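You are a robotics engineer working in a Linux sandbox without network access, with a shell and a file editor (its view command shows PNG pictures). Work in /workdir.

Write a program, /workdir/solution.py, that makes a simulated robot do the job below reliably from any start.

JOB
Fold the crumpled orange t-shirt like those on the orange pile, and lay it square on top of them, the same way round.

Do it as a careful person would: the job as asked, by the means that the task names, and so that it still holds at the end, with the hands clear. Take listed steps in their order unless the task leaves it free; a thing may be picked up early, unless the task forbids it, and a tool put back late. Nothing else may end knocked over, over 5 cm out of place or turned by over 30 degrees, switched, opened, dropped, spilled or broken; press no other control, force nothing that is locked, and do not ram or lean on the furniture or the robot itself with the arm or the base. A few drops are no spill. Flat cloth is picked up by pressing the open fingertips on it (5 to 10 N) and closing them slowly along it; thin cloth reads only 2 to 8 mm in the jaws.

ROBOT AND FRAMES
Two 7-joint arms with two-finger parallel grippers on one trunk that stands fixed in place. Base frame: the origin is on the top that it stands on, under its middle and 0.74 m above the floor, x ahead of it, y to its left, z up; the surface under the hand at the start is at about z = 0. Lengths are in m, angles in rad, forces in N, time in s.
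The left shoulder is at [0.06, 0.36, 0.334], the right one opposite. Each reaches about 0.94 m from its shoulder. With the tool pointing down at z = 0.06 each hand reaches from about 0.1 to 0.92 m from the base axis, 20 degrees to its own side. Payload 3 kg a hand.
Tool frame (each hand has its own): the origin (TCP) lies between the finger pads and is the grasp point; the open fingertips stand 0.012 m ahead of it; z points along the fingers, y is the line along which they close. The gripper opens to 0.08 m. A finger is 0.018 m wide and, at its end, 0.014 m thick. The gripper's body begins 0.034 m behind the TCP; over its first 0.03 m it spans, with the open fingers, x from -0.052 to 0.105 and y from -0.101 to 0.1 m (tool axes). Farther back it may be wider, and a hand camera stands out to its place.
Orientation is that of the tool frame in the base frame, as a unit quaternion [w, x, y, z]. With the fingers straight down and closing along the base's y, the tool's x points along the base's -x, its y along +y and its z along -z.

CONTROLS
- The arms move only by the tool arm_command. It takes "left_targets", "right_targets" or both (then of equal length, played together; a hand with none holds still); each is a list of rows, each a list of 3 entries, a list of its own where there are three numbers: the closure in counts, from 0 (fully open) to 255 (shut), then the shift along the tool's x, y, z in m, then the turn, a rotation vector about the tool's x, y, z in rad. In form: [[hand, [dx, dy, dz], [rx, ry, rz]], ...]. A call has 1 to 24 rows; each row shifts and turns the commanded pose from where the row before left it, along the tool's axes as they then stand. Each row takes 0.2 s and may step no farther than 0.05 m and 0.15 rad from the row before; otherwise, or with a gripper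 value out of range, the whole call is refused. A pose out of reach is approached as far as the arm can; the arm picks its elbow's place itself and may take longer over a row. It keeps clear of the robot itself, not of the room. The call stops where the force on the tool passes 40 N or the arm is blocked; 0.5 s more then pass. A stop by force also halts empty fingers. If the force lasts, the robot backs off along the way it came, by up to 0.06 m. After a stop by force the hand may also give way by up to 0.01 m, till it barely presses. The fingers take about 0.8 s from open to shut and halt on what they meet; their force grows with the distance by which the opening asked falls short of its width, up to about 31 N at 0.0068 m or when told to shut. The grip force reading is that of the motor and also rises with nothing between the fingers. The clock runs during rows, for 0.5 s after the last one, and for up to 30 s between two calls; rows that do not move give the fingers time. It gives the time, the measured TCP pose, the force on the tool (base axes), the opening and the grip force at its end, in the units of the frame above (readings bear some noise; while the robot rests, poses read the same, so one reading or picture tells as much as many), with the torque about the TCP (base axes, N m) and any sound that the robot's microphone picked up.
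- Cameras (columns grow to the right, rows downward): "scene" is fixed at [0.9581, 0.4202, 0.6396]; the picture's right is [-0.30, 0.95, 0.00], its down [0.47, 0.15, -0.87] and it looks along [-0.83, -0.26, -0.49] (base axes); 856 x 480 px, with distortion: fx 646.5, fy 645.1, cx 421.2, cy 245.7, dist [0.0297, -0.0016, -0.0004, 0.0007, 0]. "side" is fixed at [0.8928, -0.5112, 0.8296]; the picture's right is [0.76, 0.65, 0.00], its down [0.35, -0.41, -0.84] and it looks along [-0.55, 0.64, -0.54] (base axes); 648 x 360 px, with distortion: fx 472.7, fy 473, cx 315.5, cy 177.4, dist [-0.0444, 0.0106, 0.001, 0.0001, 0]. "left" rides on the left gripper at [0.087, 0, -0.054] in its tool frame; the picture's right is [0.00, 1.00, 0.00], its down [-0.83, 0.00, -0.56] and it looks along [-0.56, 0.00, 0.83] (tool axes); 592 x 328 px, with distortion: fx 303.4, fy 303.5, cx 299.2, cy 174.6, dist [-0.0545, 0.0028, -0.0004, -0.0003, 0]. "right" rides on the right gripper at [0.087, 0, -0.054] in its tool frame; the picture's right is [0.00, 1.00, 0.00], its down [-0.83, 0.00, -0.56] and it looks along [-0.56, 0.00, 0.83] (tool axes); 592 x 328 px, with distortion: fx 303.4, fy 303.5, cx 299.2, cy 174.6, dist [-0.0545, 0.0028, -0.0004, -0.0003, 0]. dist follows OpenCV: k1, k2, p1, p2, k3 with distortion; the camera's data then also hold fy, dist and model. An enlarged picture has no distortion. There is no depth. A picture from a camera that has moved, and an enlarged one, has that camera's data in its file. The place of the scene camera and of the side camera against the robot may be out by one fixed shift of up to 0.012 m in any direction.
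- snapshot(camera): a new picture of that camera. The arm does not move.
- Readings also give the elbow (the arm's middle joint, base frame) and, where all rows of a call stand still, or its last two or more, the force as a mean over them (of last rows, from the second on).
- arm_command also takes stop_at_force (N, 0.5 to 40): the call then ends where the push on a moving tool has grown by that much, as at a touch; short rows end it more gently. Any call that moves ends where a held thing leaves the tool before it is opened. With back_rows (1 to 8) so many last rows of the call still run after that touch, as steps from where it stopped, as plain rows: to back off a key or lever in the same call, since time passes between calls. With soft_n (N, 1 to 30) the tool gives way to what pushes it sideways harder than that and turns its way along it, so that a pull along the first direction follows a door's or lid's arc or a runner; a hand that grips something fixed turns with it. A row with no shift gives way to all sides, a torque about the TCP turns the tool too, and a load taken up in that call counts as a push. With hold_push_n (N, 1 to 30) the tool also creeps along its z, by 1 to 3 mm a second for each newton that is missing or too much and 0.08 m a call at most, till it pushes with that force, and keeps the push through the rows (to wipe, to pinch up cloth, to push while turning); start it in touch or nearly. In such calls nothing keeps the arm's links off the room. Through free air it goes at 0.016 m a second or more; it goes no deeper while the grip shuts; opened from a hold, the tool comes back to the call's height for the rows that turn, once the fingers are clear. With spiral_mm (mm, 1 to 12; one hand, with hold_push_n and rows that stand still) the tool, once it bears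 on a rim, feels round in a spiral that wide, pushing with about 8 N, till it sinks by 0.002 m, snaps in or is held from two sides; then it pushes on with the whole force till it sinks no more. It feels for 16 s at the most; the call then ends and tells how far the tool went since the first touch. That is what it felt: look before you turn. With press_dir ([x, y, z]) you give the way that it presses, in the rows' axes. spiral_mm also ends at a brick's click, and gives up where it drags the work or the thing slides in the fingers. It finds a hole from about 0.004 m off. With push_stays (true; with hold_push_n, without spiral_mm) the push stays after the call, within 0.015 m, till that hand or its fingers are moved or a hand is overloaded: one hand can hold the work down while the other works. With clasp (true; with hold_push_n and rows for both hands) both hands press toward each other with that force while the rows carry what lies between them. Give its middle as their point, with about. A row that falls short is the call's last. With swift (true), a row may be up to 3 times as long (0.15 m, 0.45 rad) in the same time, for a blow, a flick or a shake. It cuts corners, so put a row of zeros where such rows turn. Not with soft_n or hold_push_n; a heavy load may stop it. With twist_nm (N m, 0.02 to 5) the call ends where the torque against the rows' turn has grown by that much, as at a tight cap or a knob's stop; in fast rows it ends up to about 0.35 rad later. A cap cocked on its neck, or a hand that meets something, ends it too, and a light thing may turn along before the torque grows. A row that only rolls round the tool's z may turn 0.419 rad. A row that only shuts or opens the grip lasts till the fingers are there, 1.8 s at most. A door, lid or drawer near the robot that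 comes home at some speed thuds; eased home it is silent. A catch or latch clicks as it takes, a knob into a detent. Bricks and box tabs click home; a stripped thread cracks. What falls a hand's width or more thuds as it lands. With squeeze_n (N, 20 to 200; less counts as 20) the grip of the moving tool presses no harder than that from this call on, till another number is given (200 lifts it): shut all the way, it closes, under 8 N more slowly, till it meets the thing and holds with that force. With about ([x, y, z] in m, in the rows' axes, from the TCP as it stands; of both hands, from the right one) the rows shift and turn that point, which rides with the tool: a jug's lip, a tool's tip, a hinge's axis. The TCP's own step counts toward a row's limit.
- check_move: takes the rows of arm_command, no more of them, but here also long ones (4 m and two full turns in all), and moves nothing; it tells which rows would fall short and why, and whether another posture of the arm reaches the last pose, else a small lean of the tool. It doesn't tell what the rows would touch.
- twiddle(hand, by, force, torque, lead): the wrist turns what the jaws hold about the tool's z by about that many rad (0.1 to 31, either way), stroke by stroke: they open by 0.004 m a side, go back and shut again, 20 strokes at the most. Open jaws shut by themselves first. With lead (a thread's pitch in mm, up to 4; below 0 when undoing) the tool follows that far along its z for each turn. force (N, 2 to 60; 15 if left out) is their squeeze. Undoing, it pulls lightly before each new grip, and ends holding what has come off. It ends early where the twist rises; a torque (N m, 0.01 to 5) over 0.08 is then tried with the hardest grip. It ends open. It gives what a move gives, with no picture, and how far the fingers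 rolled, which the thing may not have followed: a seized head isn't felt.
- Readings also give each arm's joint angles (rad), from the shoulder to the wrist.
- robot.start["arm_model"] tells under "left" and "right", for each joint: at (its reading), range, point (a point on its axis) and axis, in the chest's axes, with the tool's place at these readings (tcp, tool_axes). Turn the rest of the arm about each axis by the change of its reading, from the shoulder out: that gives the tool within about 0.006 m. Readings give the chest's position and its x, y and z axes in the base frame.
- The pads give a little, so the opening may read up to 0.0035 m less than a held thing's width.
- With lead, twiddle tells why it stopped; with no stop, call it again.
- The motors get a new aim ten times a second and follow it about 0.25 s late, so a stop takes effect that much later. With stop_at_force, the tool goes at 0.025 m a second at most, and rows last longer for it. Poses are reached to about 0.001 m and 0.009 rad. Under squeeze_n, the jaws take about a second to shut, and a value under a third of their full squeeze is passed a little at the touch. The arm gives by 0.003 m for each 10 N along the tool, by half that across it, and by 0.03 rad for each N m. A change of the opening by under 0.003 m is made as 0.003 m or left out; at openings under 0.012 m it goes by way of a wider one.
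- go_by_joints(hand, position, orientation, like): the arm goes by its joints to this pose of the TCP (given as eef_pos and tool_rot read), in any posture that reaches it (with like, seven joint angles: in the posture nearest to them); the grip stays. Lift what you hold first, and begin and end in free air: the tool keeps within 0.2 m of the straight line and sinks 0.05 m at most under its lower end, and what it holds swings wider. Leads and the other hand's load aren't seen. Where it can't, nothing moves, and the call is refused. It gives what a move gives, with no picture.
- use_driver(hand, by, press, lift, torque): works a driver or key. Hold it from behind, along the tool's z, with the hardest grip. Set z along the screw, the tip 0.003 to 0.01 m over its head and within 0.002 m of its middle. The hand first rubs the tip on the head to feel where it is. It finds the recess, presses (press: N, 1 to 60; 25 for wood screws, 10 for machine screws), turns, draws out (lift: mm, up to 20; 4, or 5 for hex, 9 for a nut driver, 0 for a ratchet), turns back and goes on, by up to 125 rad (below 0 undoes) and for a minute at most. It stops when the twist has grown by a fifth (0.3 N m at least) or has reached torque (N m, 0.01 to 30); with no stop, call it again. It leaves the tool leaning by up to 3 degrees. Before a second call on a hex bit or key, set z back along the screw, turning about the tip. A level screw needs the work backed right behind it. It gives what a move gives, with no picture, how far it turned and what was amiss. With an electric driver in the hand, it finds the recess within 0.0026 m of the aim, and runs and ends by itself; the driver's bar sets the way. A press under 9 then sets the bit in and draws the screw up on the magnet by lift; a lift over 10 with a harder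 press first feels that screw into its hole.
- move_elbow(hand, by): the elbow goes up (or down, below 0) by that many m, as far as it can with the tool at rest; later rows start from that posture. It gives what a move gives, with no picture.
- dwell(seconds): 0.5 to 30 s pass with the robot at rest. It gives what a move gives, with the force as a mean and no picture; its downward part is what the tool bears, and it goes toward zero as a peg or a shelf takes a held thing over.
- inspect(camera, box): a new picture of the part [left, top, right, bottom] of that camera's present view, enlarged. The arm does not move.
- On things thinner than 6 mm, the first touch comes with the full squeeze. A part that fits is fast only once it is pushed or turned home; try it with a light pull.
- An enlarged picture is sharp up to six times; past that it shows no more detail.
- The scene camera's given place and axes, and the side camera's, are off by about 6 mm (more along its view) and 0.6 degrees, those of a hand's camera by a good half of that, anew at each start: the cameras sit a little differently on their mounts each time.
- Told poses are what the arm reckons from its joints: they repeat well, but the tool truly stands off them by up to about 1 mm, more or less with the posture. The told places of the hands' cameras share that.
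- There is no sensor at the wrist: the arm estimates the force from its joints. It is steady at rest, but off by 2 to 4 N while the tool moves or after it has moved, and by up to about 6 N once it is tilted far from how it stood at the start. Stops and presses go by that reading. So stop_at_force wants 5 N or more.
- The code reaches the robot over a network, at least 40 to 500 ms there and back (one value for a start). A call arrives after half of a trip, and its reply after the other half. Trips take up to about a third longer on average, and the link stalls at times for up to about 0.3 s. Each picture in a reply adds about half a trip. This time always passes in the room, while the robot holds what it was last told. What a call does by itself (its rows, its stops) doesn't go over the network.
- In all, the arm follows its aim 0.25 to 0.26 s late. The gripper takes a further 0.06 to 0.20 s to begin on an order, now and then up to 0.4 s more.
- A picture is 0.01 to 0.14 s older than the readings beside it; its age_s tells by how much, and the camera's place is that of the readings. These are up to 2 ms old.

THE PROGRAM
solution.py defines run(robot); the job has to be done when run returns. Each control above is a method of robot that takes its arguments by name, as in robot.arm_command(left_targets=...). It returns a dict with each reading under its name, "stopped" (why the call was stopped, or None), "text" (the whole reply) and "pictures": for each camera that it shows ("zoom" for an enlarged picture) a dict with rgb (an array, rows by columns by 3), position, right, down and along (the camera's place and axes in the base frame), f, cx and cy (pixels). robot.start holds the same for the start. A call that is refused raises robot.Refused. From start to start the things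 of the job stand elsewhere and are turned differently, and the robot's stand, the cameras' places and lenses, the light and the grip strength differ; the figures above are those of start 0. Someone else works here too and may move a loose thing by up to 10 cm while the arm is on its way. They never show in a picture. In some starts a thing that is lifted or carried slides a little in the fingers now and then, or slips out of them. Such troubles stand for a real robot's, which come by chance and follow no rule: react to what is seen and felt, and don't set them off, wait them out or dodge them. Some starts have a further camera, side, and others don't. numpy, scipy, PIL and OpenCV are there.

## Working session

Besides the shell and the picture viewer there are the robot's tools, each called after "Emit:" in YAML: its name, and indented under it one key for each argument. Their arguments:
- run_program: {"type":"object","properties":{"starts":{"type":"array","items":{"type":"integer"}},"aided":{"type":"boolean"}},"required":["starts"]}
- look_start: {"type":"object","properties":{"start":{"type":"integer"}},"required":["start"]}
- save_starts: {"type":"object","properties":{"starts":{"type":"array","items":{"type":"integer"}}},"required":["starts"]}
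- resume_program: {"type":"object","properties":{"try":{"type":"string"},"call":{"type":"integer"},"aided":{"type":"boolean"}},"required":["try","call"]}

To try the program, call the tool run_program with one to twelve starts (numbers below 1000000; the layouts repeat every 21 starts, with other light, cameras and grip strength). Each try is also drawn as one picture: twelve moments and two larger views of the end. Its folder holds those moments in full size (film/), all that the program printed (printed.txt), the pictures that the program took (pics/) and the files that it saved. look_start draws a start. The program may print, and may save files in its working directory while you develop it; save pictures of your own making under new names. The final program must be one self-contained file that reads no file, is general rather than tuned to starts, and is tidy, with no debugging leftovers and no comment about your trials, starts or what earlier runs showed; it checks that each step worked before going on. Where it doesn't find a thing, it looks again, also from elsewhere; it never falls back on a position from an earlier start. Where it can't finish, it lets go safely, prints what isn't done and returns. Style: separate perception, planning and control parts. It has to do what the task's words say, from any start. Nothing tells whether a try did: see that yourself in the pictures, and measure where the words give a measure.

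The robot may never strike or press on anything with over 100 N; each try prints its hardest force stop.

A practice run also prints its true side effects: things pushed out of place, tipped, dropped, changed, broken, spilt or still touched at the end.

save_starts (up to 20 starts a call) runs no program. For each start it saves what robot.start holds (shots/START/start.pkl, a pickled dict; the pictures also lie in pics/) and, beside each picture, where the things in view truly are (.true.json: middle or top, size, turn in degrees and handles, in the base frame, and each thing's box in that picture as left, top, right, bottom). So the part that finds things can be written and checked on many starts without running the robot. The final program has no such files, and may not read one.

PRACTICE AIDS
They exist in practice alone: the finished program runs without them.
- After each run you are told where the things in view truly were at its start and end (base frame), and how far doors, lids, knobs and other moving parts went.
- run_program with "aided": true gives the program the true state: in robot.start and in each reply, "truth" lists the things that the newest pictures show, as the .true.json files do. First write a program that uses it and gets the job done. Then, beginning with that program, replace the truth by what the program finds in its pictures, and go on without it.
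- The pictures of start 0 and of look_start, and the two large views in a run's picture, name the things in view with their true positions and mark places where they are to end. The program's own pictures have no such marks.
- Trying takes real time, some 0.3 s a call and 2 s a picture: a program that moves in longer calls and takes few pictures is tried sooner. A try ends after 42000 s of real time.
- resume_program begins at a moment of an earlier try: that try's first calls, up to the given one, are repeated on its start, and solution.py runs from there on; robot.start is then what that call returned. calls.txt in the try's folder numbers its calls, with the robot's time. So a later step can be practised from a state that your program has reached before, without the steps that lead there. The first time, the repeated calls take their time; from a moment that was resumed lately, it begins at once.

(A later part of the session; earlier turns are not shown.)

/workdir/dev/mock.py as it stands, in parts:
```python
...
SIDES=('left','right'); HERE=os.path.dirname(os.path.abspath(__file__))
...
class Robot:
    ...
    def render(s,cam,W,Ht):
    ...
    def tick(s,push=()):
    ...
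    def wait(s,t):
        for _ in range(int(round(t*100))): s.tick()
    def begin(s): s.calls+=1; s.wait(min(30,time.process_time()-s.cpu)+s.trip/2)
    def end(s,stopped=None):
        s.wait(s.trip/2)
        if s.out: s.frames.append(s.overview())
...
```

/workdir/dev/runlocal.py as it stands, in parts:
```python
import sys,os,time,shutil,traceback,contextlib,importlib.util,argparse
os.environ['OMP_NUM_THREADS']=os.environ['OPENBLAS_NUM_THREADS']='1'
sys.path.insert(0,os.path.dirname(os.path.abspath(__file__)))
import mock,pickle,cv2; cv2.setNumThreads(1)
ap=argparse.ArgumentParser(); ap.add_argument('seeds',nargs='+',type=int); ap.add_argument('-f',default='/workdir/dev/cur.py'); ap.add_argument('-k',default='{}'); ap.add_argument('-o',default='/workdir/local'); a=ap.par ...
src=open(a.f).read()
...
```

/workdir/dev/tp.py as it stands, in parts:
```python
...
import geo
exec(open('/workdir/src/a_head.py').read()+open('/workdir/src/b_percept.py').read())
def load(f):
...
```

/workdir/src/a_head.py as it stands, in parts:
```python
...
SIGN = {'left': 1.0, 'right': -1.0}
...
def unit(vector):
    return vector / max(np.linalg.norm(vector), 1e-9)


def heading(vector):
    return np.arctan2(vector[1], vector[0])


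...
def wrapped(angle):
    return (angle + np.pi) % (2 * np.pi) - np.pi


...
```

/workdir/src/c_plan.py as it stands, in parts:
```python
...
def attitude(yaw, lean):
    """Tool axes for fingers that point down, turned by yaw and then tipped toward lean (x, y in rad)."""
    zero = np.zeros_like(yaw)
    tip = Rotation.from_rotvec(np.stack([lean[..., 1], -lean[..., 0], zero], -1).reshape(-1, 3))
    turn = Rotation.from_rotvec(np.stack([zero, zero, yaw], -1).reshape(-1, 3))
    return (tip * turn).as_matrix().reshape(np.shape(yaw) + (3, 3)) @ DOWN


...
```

```bash
cd /workdir; kill -- -$(cat /tmp/bash_jobs.1000/c865b1a25c1f/pid); python3 - <<'EOF'
s=open('dev/mock.py').read()
s=s.replace("    def begin(s): s.calls+=1;","    def begin(s):\n        if s.c.x[:,2].max()<-.3: raise RuntimeError('shirt fell')\n        s.calls+=1;")
open('dev/mock.py','w').write(s)
EOF
python3 dev/tp.py /tmp/a.png local/1 | head -20; grep -v '^        ' local/1/log.txt | cut -c1-220 | sed -n 48,110p
```

```text
local/1 2 (array([0.372, 0.477]), np.float64(0.0), array([0.232, 0.206])) 0.37 0.21 0.18
local/1 11 (array([0.371, 0.477]), np.float64(-0.0), array([0.234, 0.206])) 0.36 0.20 0.86
local/1 20 (array([0.37 , 0.477]), np.float64(0.0), array([0.232, 0.206])) 0.30 0.17 0.65
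local/1 40 (array([0.371, 0.476]), np.float64(0.9), array([0.236, 0.204])) 0.38 0.21 0.74
local/1 48 (array([0.371, 0.476]), np.float64(0.8), array([0.235, 0.204])) 0.26 0.15 0.43
local/1 69 (array([0.371, 0.476]), np.float64(-0.0), array([0.234, 0.204])) 0.27 0.16 0.65
local/1 88 (array([0.371, 0.476]), np.float64(1.0), array([0.236, 0.204])) 0.26 0.15 0.63
local/1 104 (array([0.371, 0.477]), np.float64(0.0), array([0.23 , 0.206])) 0.23 0.15 0.00
local/1 108 (array([0.369, 0.476]), np.float64(1.0), array([0.232, 0.2  ])) 0.22 0.13 0.00
local/1 113 (array([0.373, 0.475]), np.float64(0.9), array([0.234, 0.205])) 0.22 0.13 0.00
local/1 116 (array([0.371, 0.477]), np.float64(0.9), array([0.236, 0.204])) 0.22 0.13 0.00
local/1 121 (array([0.369, 0.476]), np.float64(1.1), array([0.231, 0.2  ])) 0.22 0.13 0.00
local/1 126 (array([0.373, 0.475]), np.float64(0.9), array([0.234, 0.205])) 0.21 0.13 0.00
local/1 129 (array([0.371, 0.477]), np.float64(0.9), array([0.236, 0.204])) 0.22 0.13 0.00
local/1 134 (array([0.369, 0.476]), np.float64(1.1), array([0.231, 0.2  ])) 0.22 0.14 0.00
local/1 139 (array([0.373, 0.475]), np.float64(1.0), array([0.234, 0.204])) 0.22 0.18 0.00
local/1 142 (array([0.371, 0.476]), np.float64(1.0), array([0.237, 0.203])) 0.29 0.17 0.00
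local/1 147 (array([0.369, 0.476]), np.float64(1.1), array([0.231, 0.2  ])) 0.29 0.17 0.00
local/1 152 (array([0.373, 0.475]), np.float64(0.9), array([0.234, 0.205])) 0.29 0.18 0.00
local/1 155 (array([0.371, 0.477]), np.float64(0.9), array([0.236, 0.204])) 0.32 0.17 0.00
   _send 9 rows t=57.6 real=20 ok {}
   _send 9 rows t=59.9 real=21 ok {}
   spread {'left': [0.487, -0.052]} (0.3875754068395401, 0.27, False) cpu 0.0
   fit ok cost 0.0 n=60 T=50 worst [0.0, 0.0, 0.0, 0.0, 0.0, 0.0, 0.0, 0.0] at leg 9.0 cpu 0.5
   _send 9 rows t=63.0 real=22 ok {}
   _send 5 rows t=65.1 real=23 ok {'hold_push_n': 7}
   _send 11 rows t=67.8 real=24 ok {}
   _send 3 rows t=72.3 real=26 SHORT touch {'stop_at_force': 5}
   stretch 0.572 of 0.600 cpu 1.8
   _send 24 rows t=77.7 real=28 ok {}
   _send 3 rows t=78.9 real=29 ok {}
   _send 9 rows t=81.6 real=30 ok {}
>> survey t=81.6
   settle left t=81.6 q=[0.7, -0.3, -0.2, 1.5, 0.1, 2.2, 0.5] p=[0.363, 0.2, 0.64, 0.0, -0.35, 0.0] cpu 0.0
   settle right t=83.1 q=[0.4, -0.3, -0.0, 1.5, 0.2, 2.2, 0.5] p=[0.363, -0.2, 0.64, 0.0, -0.35, 0.0] cpu 0.1
   survey pile [0.371, 0.476] 0.9 [0.236, 0.204] print [0.431, 0.479] cpu 0.6
   __init__ area 0.54 flat 51.2/200 misfit 4.5 left 1 lie [0.88, -0.11, 1.29, -1.32, -0.25, 0.04, 0.01, 0.17] [('h', 1, [0.386, 0.1], True), ('h', -1, [0.412, -0.232], True), ('s', 1, [0.59, 0.242], True), ('s', -1, [0.4
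>> lay_again t=83.1
   spread {'left': [0.407, 0.095], 'right': [0.43, -0.22]} (0.26, 0.45999999999999996, True) cpu 0.0
   fit NONE cost 8440.1 n=72 T=39 worst [22.3, 42.8, 3.1, 0.0, 12.4, 15.7, 0.0, 0.8] at leg 12.0 cpu 2.3
   spread {'left': [0.595, 0.221], 'right': [0.407, 0.095]} (0.27999999999999997, 0.42, False) cpu 0.0
   fit ok cost 0.1 n=72 T=38 worst [0.0, 0.0, 0.0, 0.0, 0.0, 0.0, 0.0, 0.0] at leg 4.0 cpu 0.4
   _send 9 rows t=89.6 real=35 ok {}
   _send 5 rows t=91.7 real=36 ok {'hold_push_n': 7}
   _send 9 rows t=94.0 real=37 ok {}
   _send 1 rows t=96.2 real=38 SHORT touch {'stop_at_force': 5}
   stretch 0.347 of 0.360 cpu 0.8
   _send 17 rows t=100.1 real=39 ok {}
   _send 9 rows t=102.7 real=40 ok {}
>> survey t=102.7
   settle left t=102.7 q=[0.7, -0.3, -0.2, 1.5, 0.1, 2.2, 0.5] p=[0.363, 0.2, 0.64, 0.0, -0.35, 0.0] cpu 0.0
   settle right t=102.7 q=[0.5, -0.3, -0.1, 1.5, 0.1, 2.2, 0.5] p=[0.363, -0.2, 0.64, 0.0, -0.35, 0.0] cpu 0.0
   survey pile [0.371, 0.476] 0.8 [0.235, 0.204] print [0.431, 0.479] cpu 0.6
   __init__ area 0.73 flat 29.4/88 misfit 10.1 left -1 lie [-0.01, -0.02, 4.59, -1.28, -0.33, -0.0, 0.06, 0.38] [('h', 1, [0.698, -0.1], False), ('h', -1, [0.67, 0.14], True), ('s', 1, [0.38, -0.222], False), ('s', -1, [
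>> lay_again t=102.7
>> untangle t=102.7
   fit ok cost 1.0 n=27 T=28 worst [0.0, 0.2, 0.0, 0.0, 0.0, 0.0, 0.0, 0.0] at leg 7.2 cpu 0.2
   _send 14 rows t=107.3 real=43 ok {}
   _send 5 rows t=109.6 real=43 ok {'hold_push_n': 7}
   _send 10 rows t=112.2 real=44 ok {}
   _send 15 rows t=116.0 real=46 ok {}
   fit ok cost 0.1 n=21 T=21 worst [0.0, 0.0, 0.0, 0.0, 0.0, 0.0, 0.0, 0.0] at leg 7.2 cpu 0.2
   _send 9 rows t=118.7 real=47 ok {}
   _send 5 rows t=120.8 real=48 ok {'hold_push_n': 7}
   _send 10 rows t=123.3 real=49 ok {}
   _send 9 rows t=125.7 real=50 ok {}
   spread {'left': [0.354, -0.014]} (0.41878877052695374, 0.27, False) cpu 0.0
   fit ok cost 0.4 n=60 T=50 worst [0.2, 0.0, 0.0, 0.0, 0.0, 0.0, 0.0, 0.0] at leg 9.0 cpu 0.5
   _send 9 rows t=128.8 real=52 ok {}
   _send 5 rows t=130.8 real=53 ok {'hold_push_n': 7}
   _send 7 rows t=132.8 real=54 ok {}
   _send 3 rows t=136.7 real=55 SHORT touch {'stop_at_force': 5}
   stretch 0.575 of 0.600 cpu 1.6
   _send 13 rows t=139.8 real=57 ok {}
   _send 9 rows t=142.6 real=58 SHORT None {}
>> survey t=142.6
   fit ok cost 0.0 n=12 T=2 worst [0.0, 0.0, 0.0, 0.0, 0.0, 0.0, 0.0, 0.0] at leg 1.0 cpu 0.0
   _send 2 rows t=143.6 real=58 ok {}
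   settle left t=145.1 q=[0.5, -0.3, -0.1, 1.5, 0.1, 2.2, 0.5] p=[0.363, 0.2, 0.64, 0.0, -0.35, 0.0] cpu 0.8
   settle right t=146.7 q=[0.5, -0.3, -0.1, 1.5, 0.1, 2.2, 0.5] p=[0.363, -0.2, 0.64, 0.0, -0.35, 0.0] cpu 0.8
   survey pile [0.371, 0.476] -0.0 [0.234, 0.204] print [0.431, 0.479] cpu 2.9
   __init__ area 0.59 flat 46.5/132 misfit 5.1 left -1 lie [0.48, 0.06, 4.25, 2.0, 0.17, 0.02, -0.06, -0.36] [('h', 1, [0.372, -0.106], False), ('h', -1, [0.534, 0.192], False), ('s', 1, [0.632, -0.268], False), ('s', -1
>> lay_again t=146.7
```

View /tmp/a.png

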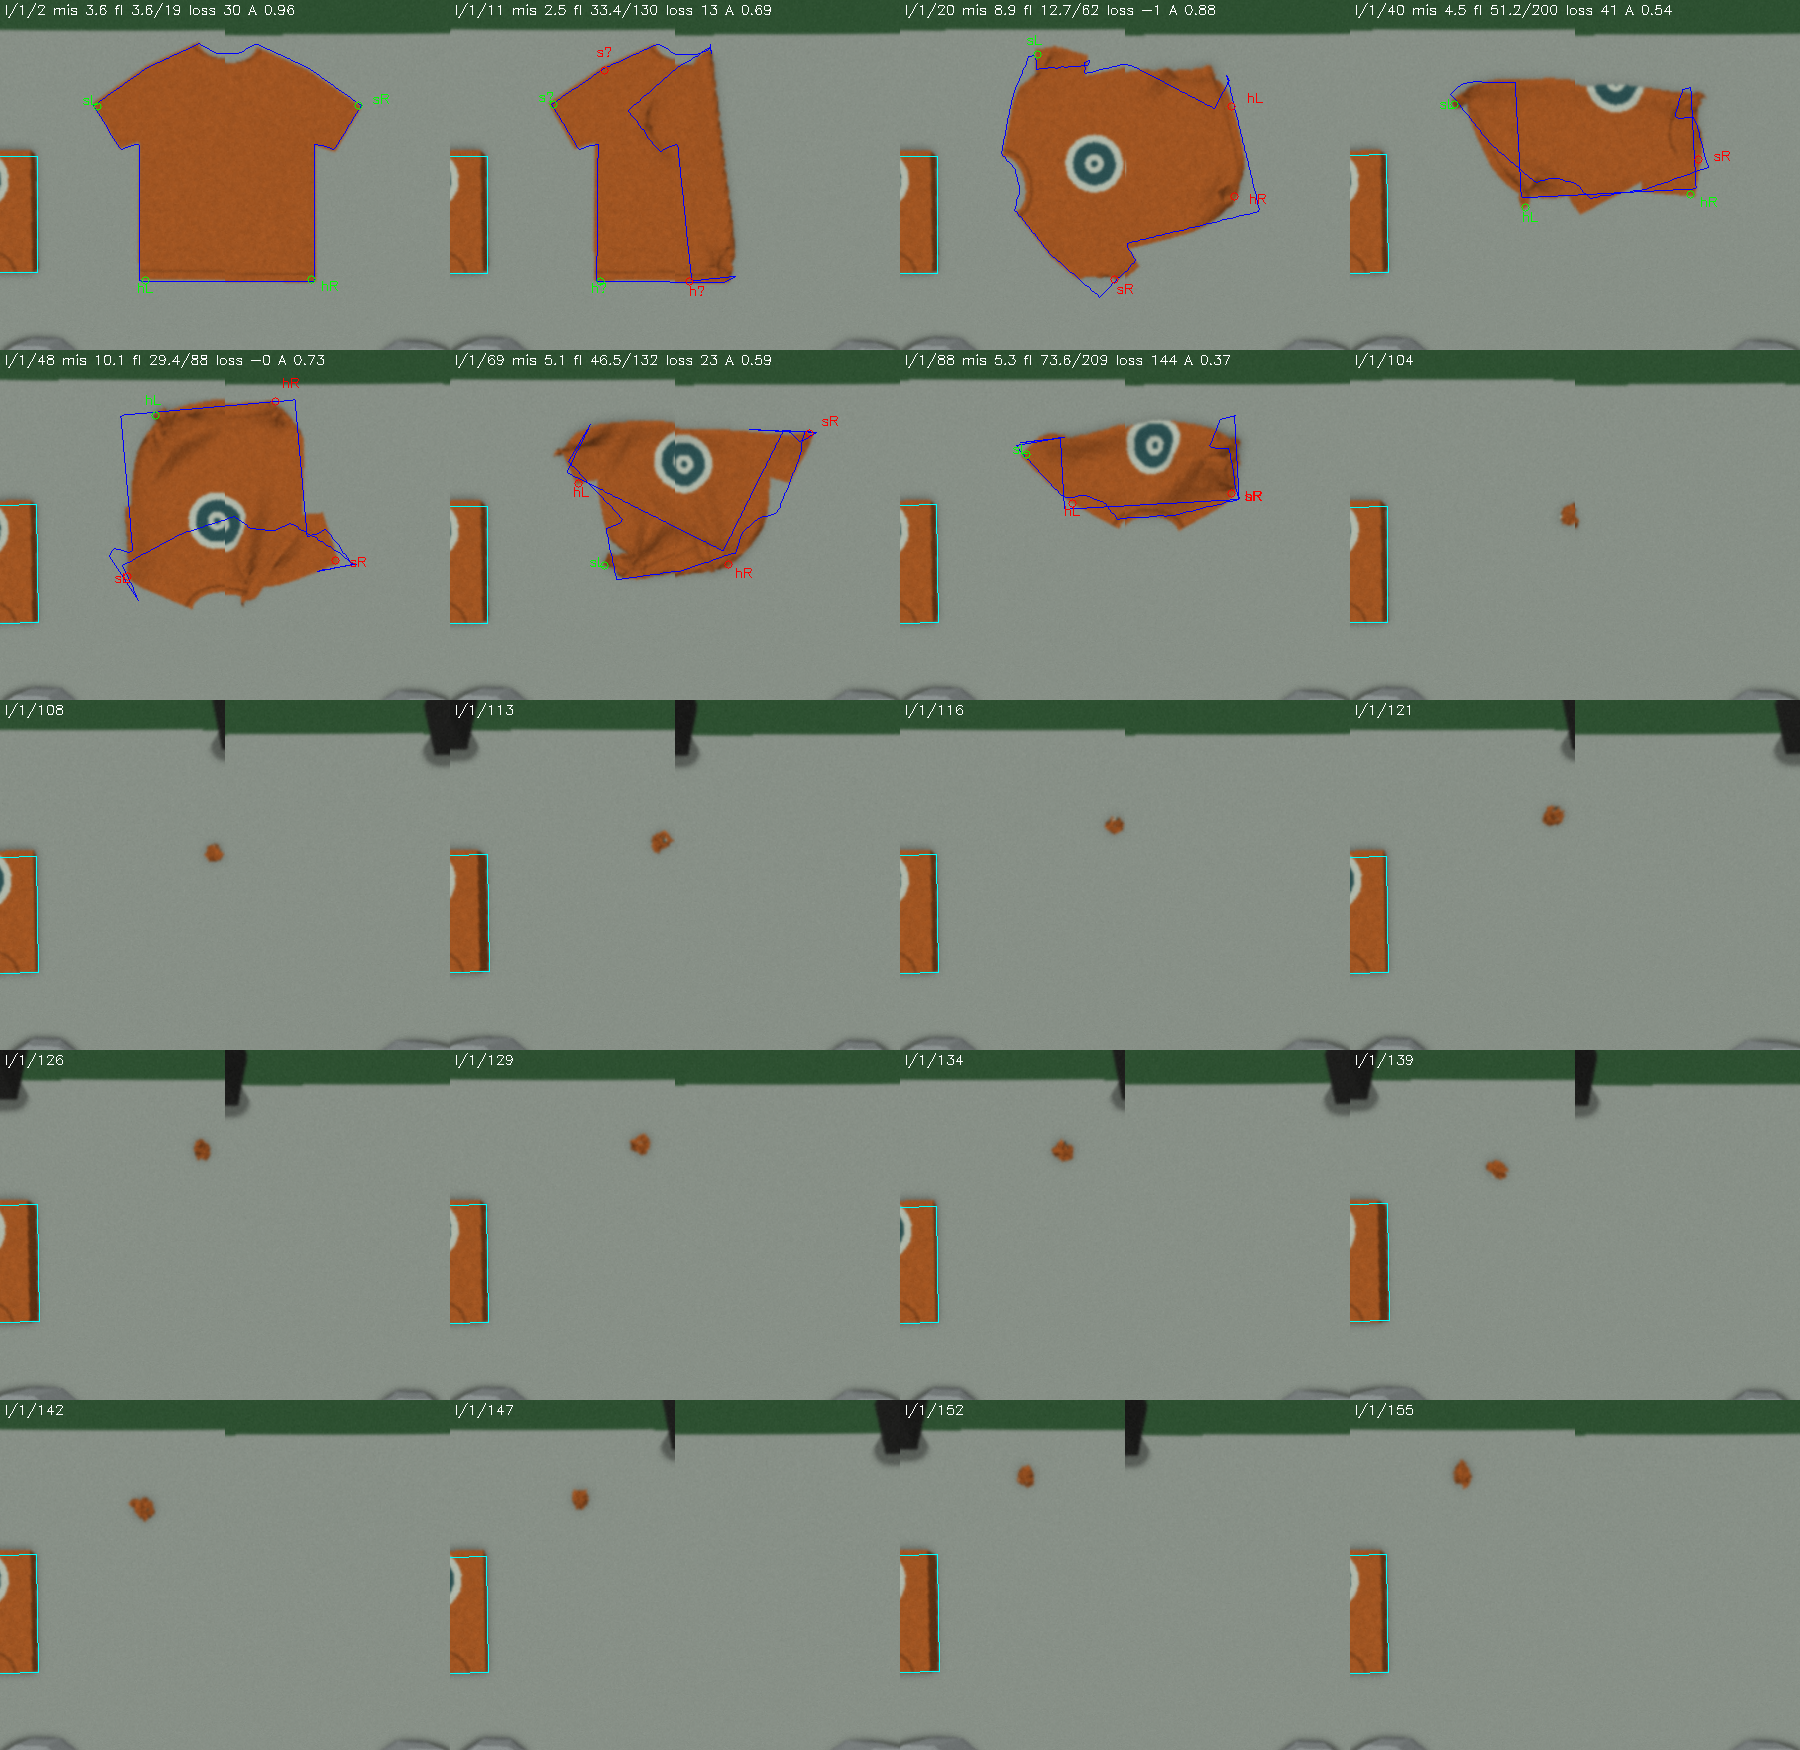

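```bash
cd /workdir; python3 dev/tp.py /tmp/a.png runs/005_start* | head -40
```

```text
5_start0 2 (array([0.322, 0.531]), np.float64(2.2), array([0.234, 0.196])) 0.43 0.23 0.91
5_start0 34 (array([0.322, 0.531]), np.float64(1.3), array([0.234, 0.191])) 0.43 0.24 0.93
5_start0 48 (array([0.322, 0.528]), np.float64(0.0), array([0.232, 0.192])) 0.42 0.24 0.89
_start14 2 (array([0.371, 0.478]), np.float64(1.0), array([0.228, 0.205])) 0.43 0.25 0.93
_start14 33 (array([0.371, 0.476]), np.float64(0.0), array([0.23, 0.2 ])) 0.42 0.24 0.95
_start14 47 (array([0.37 , 0.476]), np.float64(-0.0), array([0.228, 0.2  ])) 0.42 0.24 0.99
_start14 62 (array([0.371, 0.475]), np.float64(0.0), array([0.23 , 0.198])) 0.45 0.26 0.96
_start16 2 (array([0.37 , 0.384]), np.float64(1.5), array([0.226, 0.201])) 0.42 0.23 0.67
_start16 34 (array([0.369, 0.383]), np.float64(1.5), array([0.228, 0.189])) 0.34 0.19 0.70
_start16 49 (array([0.372, 0.395]), np.float64(-5.9), array([0.232, 0.209])) 0.33 0.20 0.85
_start16 63 (array([0.371, 0.396]), np.float64(-5.2), array([0.233, 0.208])) 0.42 0.23 0.91
_start18 2 (array([0.375, 0.376]), np.float64(-0.0), array([0.226, 0.204])) 0.45 0.25 0.94
5_start2 2 (array([0.371, 0.577]), np.float64(1.3), array([0.228, 0.194])) 0.39 0.22 0.70
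5_start2 33 (array([0.37 , 0.576]), np.float64(-0.0), array([0.228, 0.192])) 0.39 0.19 0.69
5_start2 48 (array([0.371, 0.577]), np.float64(1.1), array([0.228, 0.192])) 0.33 0.19 0.70
5_start2 63 (array([0.37 , 0.577]), np.float64(-0.0), array([0.228, 0.194])) 0.35 0.18 0.49
5_start9 2 (array([0.365, 0.381]), np.float64(-0.0), array([0.226, 0.206])) 0.32 0.18 0.69
5_start9 33 (array([0.361, 0.381]), np.float64(0.0), array([0.23 , 0.194])) 0.37 0.20 0.74
5_start9 47 (array([0.364, 0.384]), np.float64(2.5), array([0.23 , 0.193])) 0.34 0.19 0.61
5_start9 61 (array([0.364, 0.383]), np.float64(1.4), array([0.23 , 0.195])) 0.32 0.18 0.61
```

View /tmp/a.png

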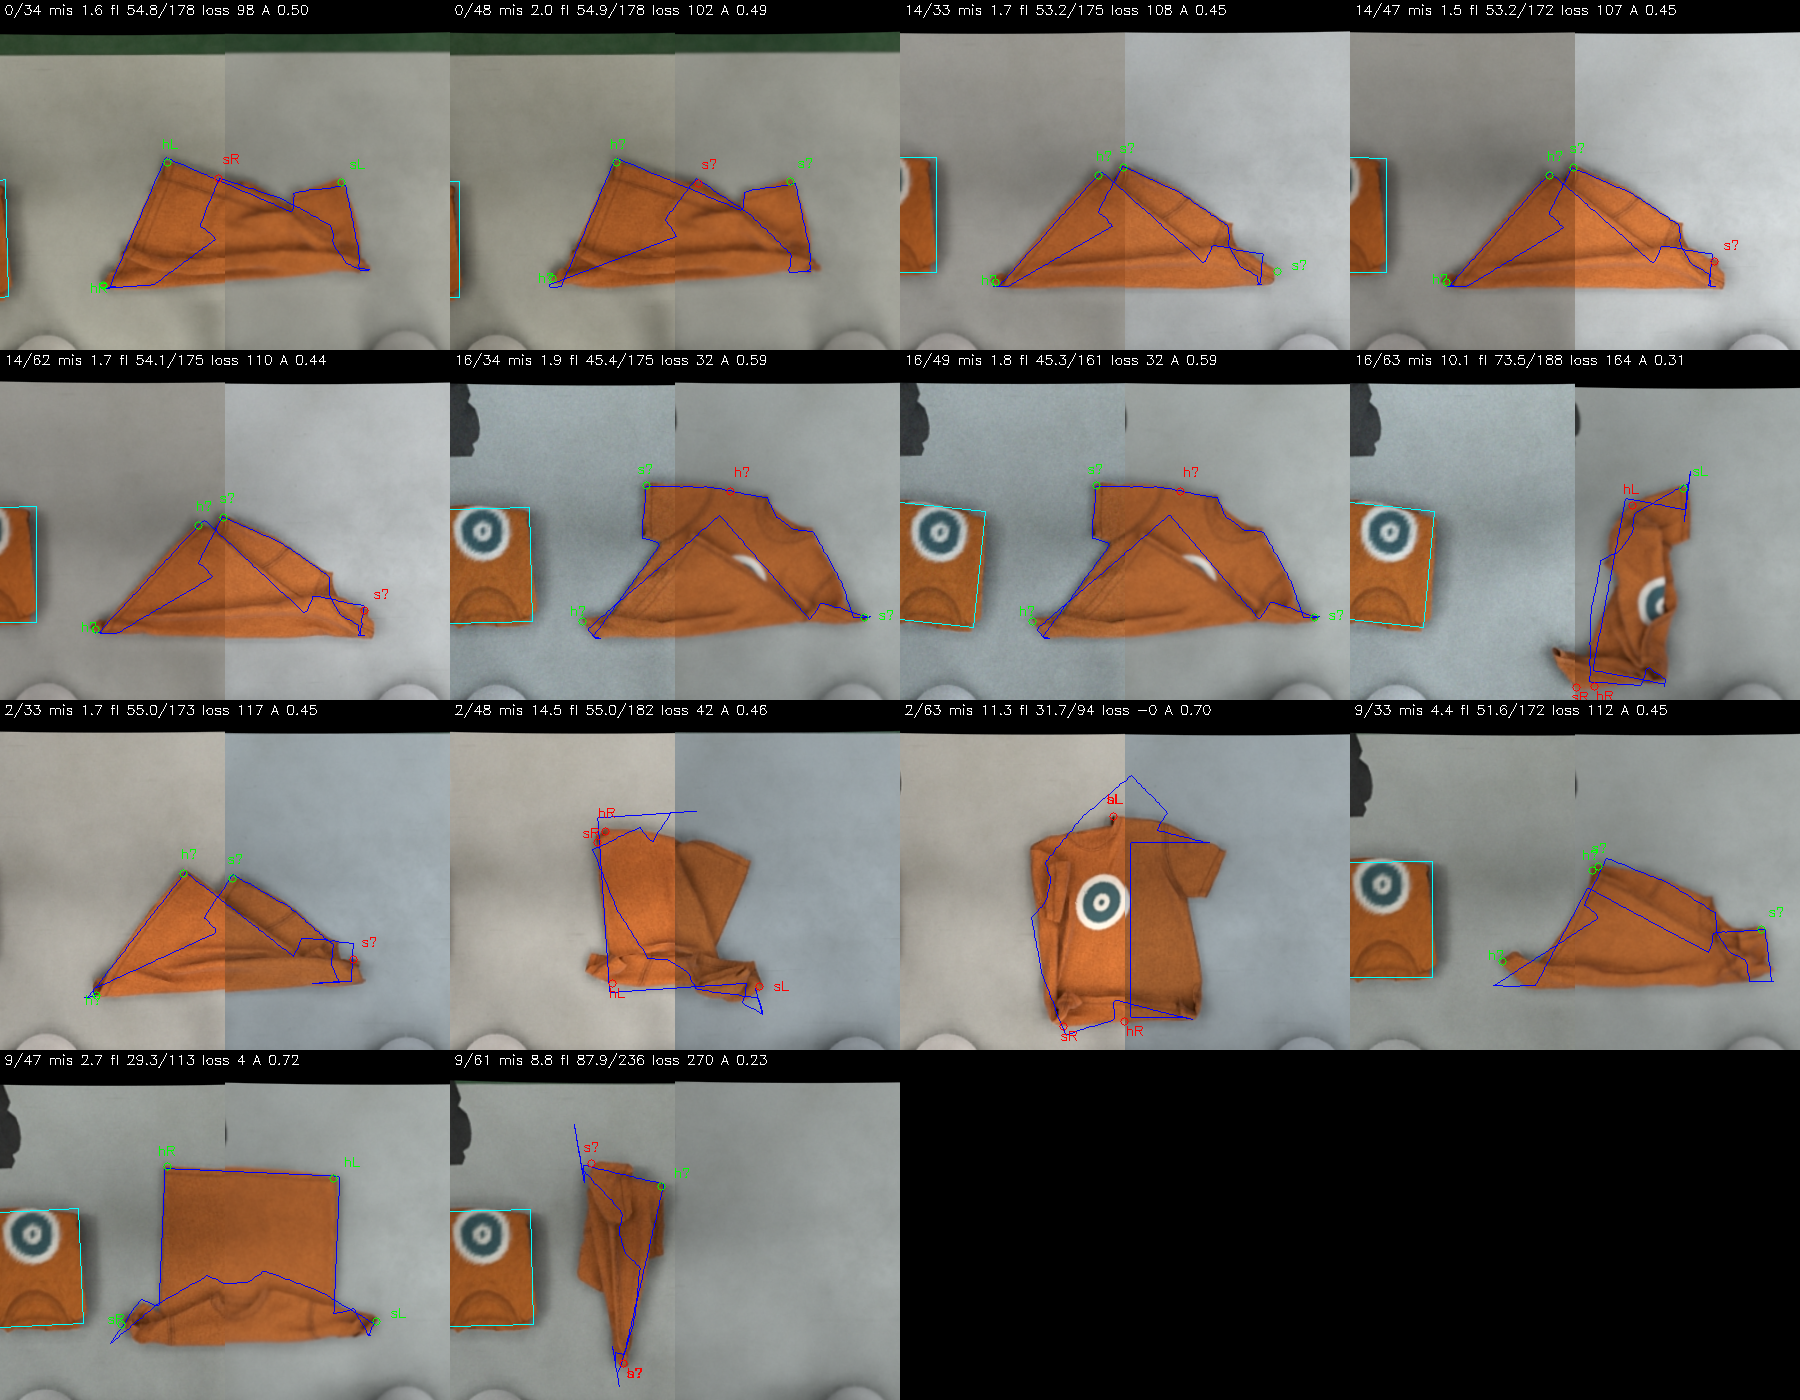

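```bash
cd /workdir; cat > dev/study.py <<'EOF'
"""cloth-only study of lays: kinematics ignored"""
import sys,os; os.environ['OMP_NUM_THREADS']=os.environ['OPENBLAS_NUM_THREADS']='1'
sys.path.insert(0,'/workdir/dev')
import mock,numpy as np,cv2,pickle
from scipy.spatial.transform import Rotation as Rot
exec(open('/workdir/src/a_head.py').read()+open('/workdir/src/b_percept.py').read()+open('/workdir/src/c_plan.py').read())
class Free:
    def __init__(s,seed,flat,**kw):
        s.r=r=mock.Robot(seed,None,flat=flat,**kw); r.table=(-.5,1.5,-1.2,1.2); r.pile=np.array([3.,3.]); s.pose={}; s.shots=[]
        for k in SIDES: s.put(k,[.4,SIGN[k]*.4,.5,0,0,0])
        r.wait(.3)
    def put(s,k,p):
        h=s.r.H[k]; p=s.pose[k]=np.array(p,float); R=attitude(p[3],p[4:])
        for a in('p','m','ap'): h[a]=p[:3].copy()
        for a in('R','mR','aR'): h[a]=R.copy()
    def go(s,goal,speed=.35,T=None,ease=False):
        old={k:s.pose[k].copy() for k in goal}; goal={k:np.array(v,float) for k,v in goal.items()}
        T=T or max(.2,max(np.linalg.norm(goal[k][:3]-old[k][:3]) for k in goal)/speed); n=int(T*100)
        for i in range(1,n+1):
            f=(1-np.cos(np.pi*i/n))/2 if ease else i/n
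            for k in goal: p=s.pose[k]=old[k]+(goal[k]-old[k])*f; h=s.r.H[k]; h['ap']=p[:3].copy(); h['aR']=attitude(p[3],p[4:])
            s.r.tick()
    def jaws(s,w,t=.6,sides=SIDES):
        for k in sides: s.r.H[k]['cw']=w
        s.r.wait(t)
    def pinch(s,spots,opening=.05):
        for k,(p,yaw) in spots.items(): s.put(k,[*p,.06,yaw,0,0]); s.r.H[k]['w']=s.r.H[k]['cw']=opening
        s.go({k:[*p,.011,yaw,0,0] for k,(p,yaw) in spots.items()},T=.3); s.r.wait(.5); s.jaws(0,sides=spots)
    def release(s,sides=SIDES):
        s.r.wait(.6); s.jaws(.035,.4,sides); s.go({k:s.pose[k]+[0,0,.15,0,0,0] for k in sides},.25); s.r.wait(.4)
        for k in sides: s.put(k,[.4,SIGN[k]*.9,.5,0,0,0])
        s.r.wait(.3)
    def mark(s,name): return s.r.c.x[s.r.c.marks[name],:2].astype(float)
    def inward(s,p,rad=.04): x=s.r.c.x[:,:2]; return unit(x[np.linalg.norm(x-p,axis=1)<rad].mean(0)-p)
    def cam(s,p,at_,f,W=240,H=240,up=(0,0,1)):
        p=np.array(p,float); a=unit(np.array(at_)-p); r=unit(np.cross(a,up)); c=s.r.c
        caps=mock.kin.capsules; mock.kin.capsules=lambda k,q:[]
        im=s.r.render(dict(position=p,right=r,down=np.cross(a,r),along=a,f=f,cx=W/2,cy=H/2),W,H); mock.kin.capsules=caps
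        s.shots.append(np.clip(im,0,255).astype(np.uint8))
    def top(s,label='',zoom=1):
        m=(s.r.c.x[:,:2].min(0)+s.r.c.x[:,:2].max(0))/2; s.cam([*m,1.5],[*m,0],540*zoom,up=(1,0,0)); cv2.putText(s.shots[-1],label,(2,12),0,.4,(255,255,0),1)
    def front(s): m=s.r.c.x[:,:3].mean(0); s.cam(m+[1.2,.5,.4],m,480)
def grid(rows,f):
    n=max(map(len,rows)); cv2.imwrite(f,np.vstack([np.hstack(r+[r[0]*0]*(n-len(r))) for r in rows])[:,:,::-1])
def pmap(fn,args):
    import multiprocessing as mp
    with mp.Pool(2) as p: return p.starmap(fn,args,1)
EOF
cat > /tmp/s1.py <<'EOF'
exec(open('/workdir/dev/study.py').read())
def lay(F,names,span,depth,way,inset=.022,drag=.05):
    P={k:F.mark(n) for k,n in zip(SIDES,names)}; I={k:F.inward(P[k]) for k in P}; S={k:(P[k]+inset*I[k],heading(I[k])) for k in P}; F.pinch(S)
    d=np.linalg.norm(S['left'][0]-S['right'][0]); swing=wrapped(np.pi/2-heading(S['left'][0]-S['right'][0]))
    Y={k:S[k][1]+swing+wrapped(2*(-SIGN[k]*np.pi/2-swing-S[k][1]))/2 for k in S}
    K=lambda x,z,pitch=0,toe=0,w=d:{k:[x,SIGN[k]*w/2,z,Y[k]-SIGN[k]*way*toe,-way*pitch,0] for k in SIDES}
    x0=.55-way*.25
    F.go({k:[*(S[k][0]*.75+np.array([x0,SIGN[k]*d/2])*.25),.55*depth,S[k][1]*.75+Y[k]*.25,0,0] for k in S}); F.go(K(x0,depth+.07,w=d-.04)); F.go(K(x0,depth+.07),T=1.2); F.r.wait(.7)
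    F.go(K(x0,depth+.16),.7); F.go(K(x0,depth+.07),.7); F.go(K(x0,depth+.03),.2); F.front()
    e=x0+way*(depth+drag); F.go(K(e-way*.08,.07,.3)); F.go(K(e,.02,.25,.4),.15); F.release()
def one(bendk,kind,layers):
    if kind=='hem': F=Free(1,(.55,0,-1.57,False),bendk=bendk,layers=layers); names=sorted(['hem+','hem-'],key=lambda n:-F.mark(n)[1]); lay(F,names,.33,.46,-1)
    else:
        F=Free(1,(.55,0,0.26,False),bendk=bendk,layers=layers); sg=min('+-',key=lambda g:F.mark('hem'+g)[0]*(1 if kind=='near' else -1)); lay(F,['tip'+sg,'hem'+sg],.35,.5,1)
    F.top('%s %.3f L%d'%(kind,bendk,layers)); return F.shots
B=[.008,.014,.022,.033]; R=pmap(one,[(b,k,1) for b in B for k in('hem','near','far')])
grid([sum(R[i*3:i*3+3],[]) for i in range(len(B))],'/tmp/a.png')
EOF
time timeout 500 python3 /tmp/s1.py
```

```text
real	0m25.925s
user	0m49.739s
sys	0m0.420s
```

View /tmp/a.png

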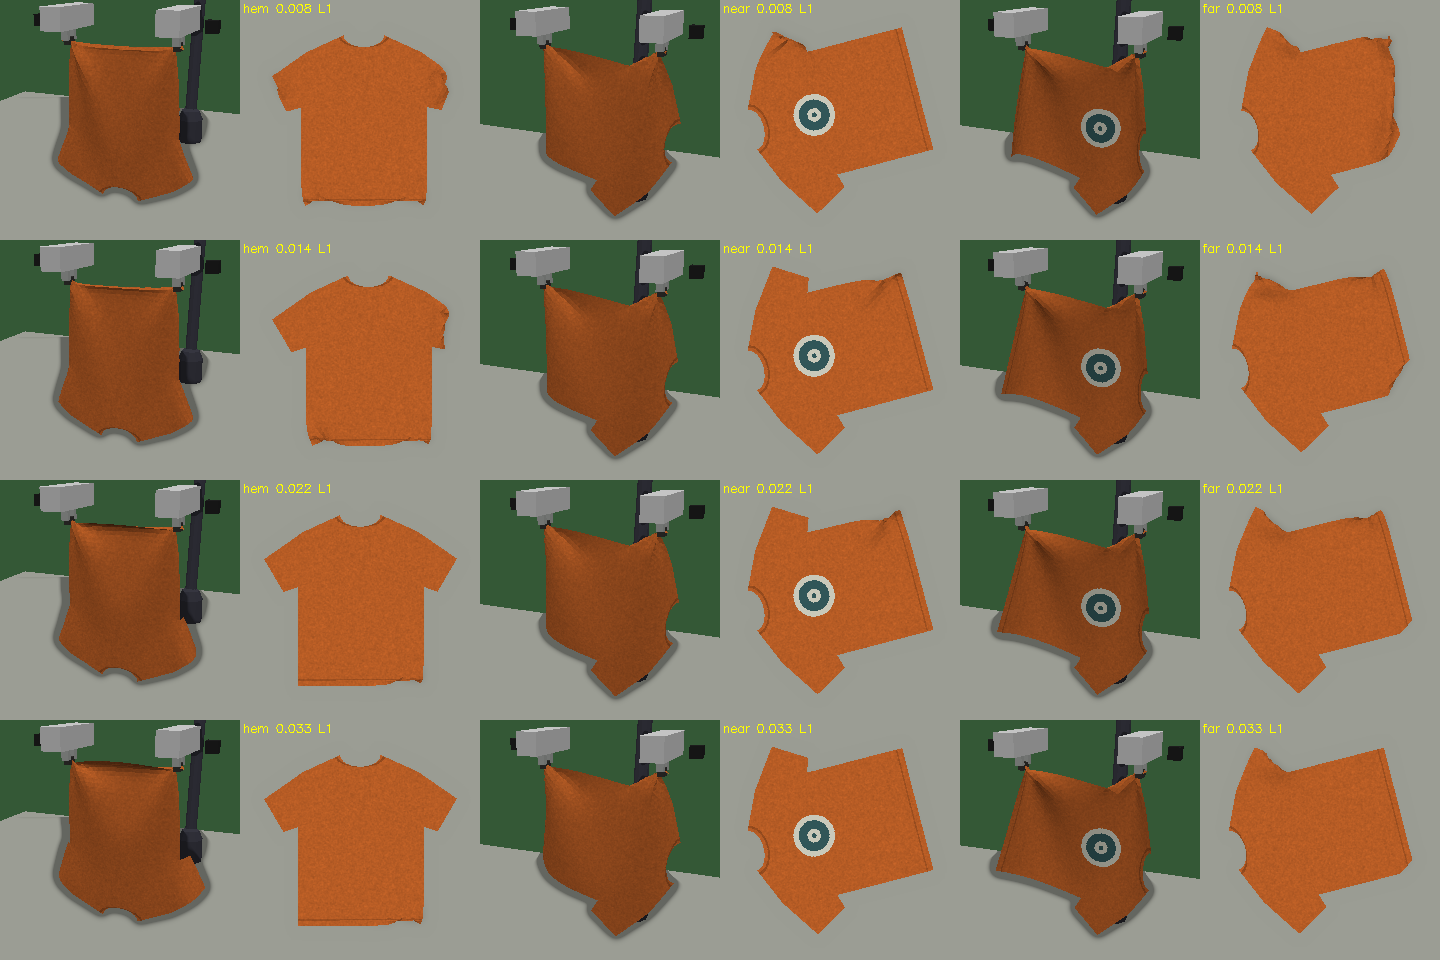

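```bash
cd /workdir; cat >> dev/study.py <<'EOF'
def lay(F,names,depth,way,inset=.022,drag=.05,bounce=True,shots=True,mid=None):
    P={k:F.mark(n) for k,n in zip(SIDES,names)}; I={k:F.inward(P[k]) for k in P}; S={k:(P[k]+inset*I[k],heading(I[k])) for k in P}; F.pinch(S)
    c=F.r.c; d=np.linalg.norm(c.rest[F.r.H['left']['held'][0],:2].mean(0)-c.rest[F.r.H['right']['held'][0],:2].mean(0))-.003; swing=wrapped(np.pi/2-heading(S['left'][0]-S['right'][0]))
    Y={k:S[k][1]+swing+wrapped(2*(-SIGN[k]*np.pi/2-swing-S[k][1]))/2 for k in S}
    K=lambda x,z,pitch=0,toe=0,w=d:{k:[x,SIGN[k]*w/2,z,Y[k]-SIGN[k]*way*toe,-way*pitch,0] for k in SIDES}
    x0=.55-way*.25
    F.go({k:[*(S[k][0]*.75+np.array([x0,SIGN[k]*d/2])*.25),.55*depth,S[k][1]*.75+Y[k]*.25,0,0] for k in S}); F.go(K(x0,depth+.07,w=d-.04)); F.go(K(x0,depth+.07),T=1.2); F.r.wait(.7)
    if mid: mid(F,K,x0,depth,way)
    elif bounce: F.go(K(x0,depth+.16),.7); F.go(K(x0,depth+.07),.7)
    F.go(K(x0,depth+.03),.2)
    if shots: F.front()
    e=x0+way*(depth+drag); F.go(K(e-way*.08,.07,.3)); F.go(K(e,.02,.25,.4),.15); F.release()
def flatness(F):
    c=F.r.c; X=c.x[:,:2]-c.x[:,:2].mean(0); R=c.rest[:,:2]-c.rest[:,:2].mean(0); U,_,Vt=np.linalg.svd(R.T@X); return np.linalg.norm(R@U@Vt-X,axis=1).max()
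EOF
cat > /tmp/s1.py <<'EOF'
exec(open('/workdir/dev/study.py').read())
def one(bendk,kind,layers):
    if kind=='hemflip': F=Free(1,(.55,0,1.57,True),bendk=bendk,layers=layers); names=sorted(['hem+','hem-'],key=lambda n:-F.mark(n)[1]); lay(F,names,.46,-1)
    elif kind=='hemdrag': F=Free(1,(.65,0,-1.57,False),bendk=bendk,layers=layers); names=sorted(['hem+','hem-'],key=lambda n:-F.mark(n)[1]); lay(F,names,.46,-1,drag=.13)
    else:
        F=Free(1,(.55,0,0.26,False),bendk=bendk,layers=layers); sg=min('+-',key=lambda g:F.mark('hem'+g)[0]); lay(F,['tip'+sg,'hem'+sg],.5,1)
    F.top('%s %.3f L%d %.0f'%(kind,bendk,layers,flatness(F)*1e3)); return F.shots
B=[(.008,1),(.014,1),(.022,1),(.008,2),(.02,2)]; R=pmap(one,[(b,k,L) for b,L in B for k in('hemflip','hemdrag','near')])
grid([sum(R[i*3:i*3+3],[]) for i in range(len(B))],'/tmp/a.png')
EOF
time timeout 500 python3 /tmp/s1.py
```

```text
real	0m52.919s
user	1m42.044s
sys	0m0.765s
```

View /tmp/a.png

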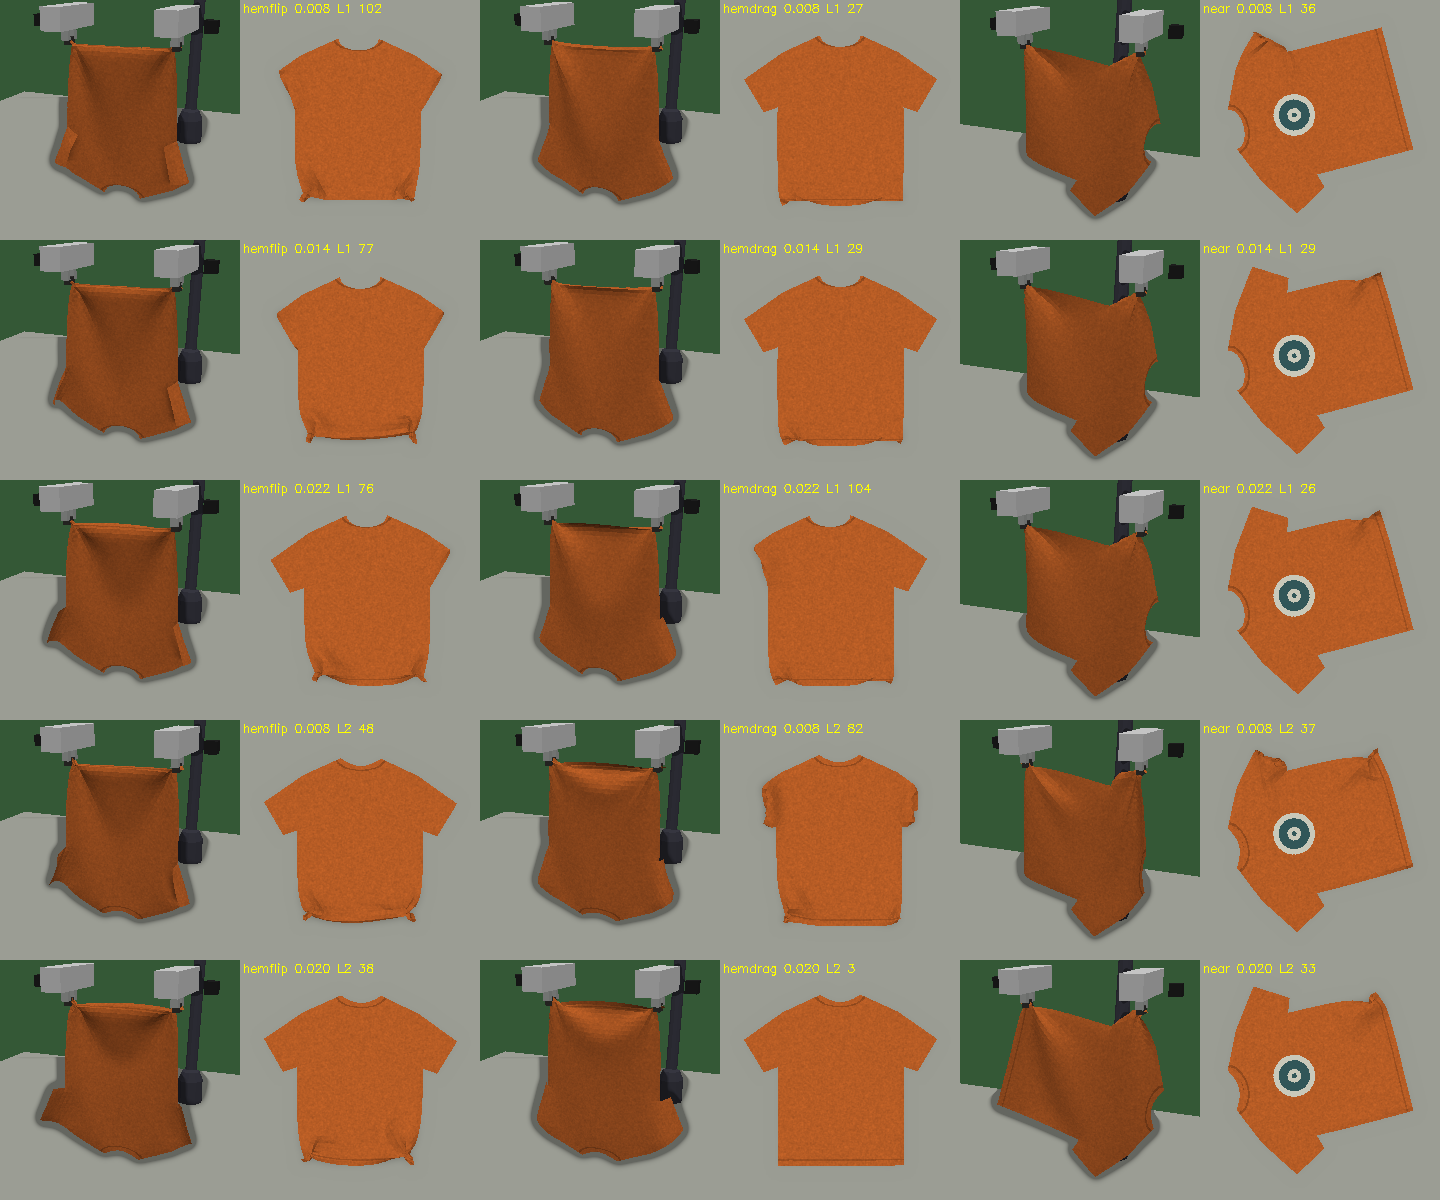

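```bash
cd /workdir
python3 - <<'EOF'
import cv2,numpy as np
a=cv2.imread('start0/pics/000_side.png'); b=cv2.imread('start0/pics/000_scene.png')[120:330,260:470]
import glob
c=cv2.imread(sorted(glob.glob('runs/005_start2/pics/063_left.png'))[0])
cv2.imwrite('/tmp/a.png',np.vstack([np.hstack([a,cv2.resize(b,(360,360))]),np.hstack([cv2.resize(c,(648,360)),np.zeros((360,360,3),np.uint8)])]))
EOF
cat > /tmp/s2.py <<'EOF'
exec(open('/workdir/dev/study.py').read())
def fold(F,S,crease,inward,turns,apex,zend=.024,speed=.2):
    F.pinch(S); r={k:(crease-S[k][0])@inward for k in S}
    for f,h in apex:
        F.go({k:[*(S[k][0]+inward*r[k]*f),zend+h*r[k],S[k][1]+turns[k]*f/2,*(-inward*.15*f)] for k in S},speed)
    F.release()
def edge(F,sg):
    x=F.r.c.x; return [round(float((sg*x[abs(x[:,0]-v)<.02,1]).max()),3) for v in (.33,.5,.66,.73)]
PATHS={'arc':[(1-np.cos(a),.8*np.sin(a)) for a in np.arange(1,6)*.2*np.pi],'tri.8':[(1,.8),(2,0)],'tri.55':[(1,.55),(2,0)],'trap':[(.5,.4),(1.2,.45),(2,0)]}
def one(bendk,layers,name):
    F=Free(1,(.55,0,-1.5708,False),bendk=bendk,layers=layers); out=[]
    for sg in (-1,1):
        g=max('+-',key=lambda g:sg*F.mark('hem'+g)[1]); inward=np.array([0,-sg*1.]); S={}
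        for k,n in zip(SIDES,('hem','tip')): p=F.mark(n+g); i=F.inward(p); S[k]=(p+.02*i,heading(i))
        fold(F,S,np.array([0,sg*.108]),inward,{'left':sg*np.pi/2,'right':0},PATHS[name]); out.append(edge(F,sg))
    F.top('%s %.3f L%d'%(name,bendk,layers)); print(name,bendk,layers,out,flush=True); return F.shots
B=[(.01,1),(.025,1),(.012,2)]; R=pmap(one,[(b,L,k) for b,L in B for k in PATHS])
grid([sum(R[i*4:i*4+4],[]) for i in range(len(B))],'/tmp/b.png')
EOF
time timeout 500 python3 /tmp/s2.py
```

```text
tri.8 0.01 1 [[0.112, 0.096, 0.085, 0.082], [0.107, 0.096, 0.092, 0.093]]
arc 0.01 1 [[0.115, 0.094, 0.081, 0.074], [0.098, 0.1, 0.098, 0.099]]
tri.55 0.01 1 [[0.104, 0.095, 0.086, 0.085], [0.105, 0.095, 0.091, 0.096]]
trap 0.01 1 [[0.115, 0.097, 0.085, 0.08], [0.105, 0.095, 0.092, 0.094]]
tri.8 0.025 1 [[0.108, 0.097, 0.085, 0.08], [0.107, 0.095, 0.088, 0.085]]
arc 0.025 1 [[0.102, 0.097, 0.083, 0.075], [0.097, 0.1, 0.098, 0.098]]
tri.55 0.025 1 [[0.103, 0.093, 0.085, 0.081], [0.144, 0.129, 0.109, 0.101]]
trap 0.025 1 [[0.103, 0.093, 0.085, 0.082], [0.108, 0.101, 0.094, 0.097]]
arc 0.012 2 [[0.102, 0.095, 0.087, 0.083], [0.096, 0.096, 0.096, 0.092]]
tri.8 0.012 2 [[0.102, 0.096, 0.09, 0.089], [0.092, 0.095, 0.096, 0.094]]
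tri.55 0.012 2 [[0.084, 0.101, 0.094, 0.093], [0.096, 0.096, 0.092, 0.09]]
trap 0.012 2 [[0.101, 0.095, 0.093, 0.092], [0.099, 0.097, 0.093, 0.09]]
real	0m48.220s
user	1m31.564s
sys	0m0.432s
```

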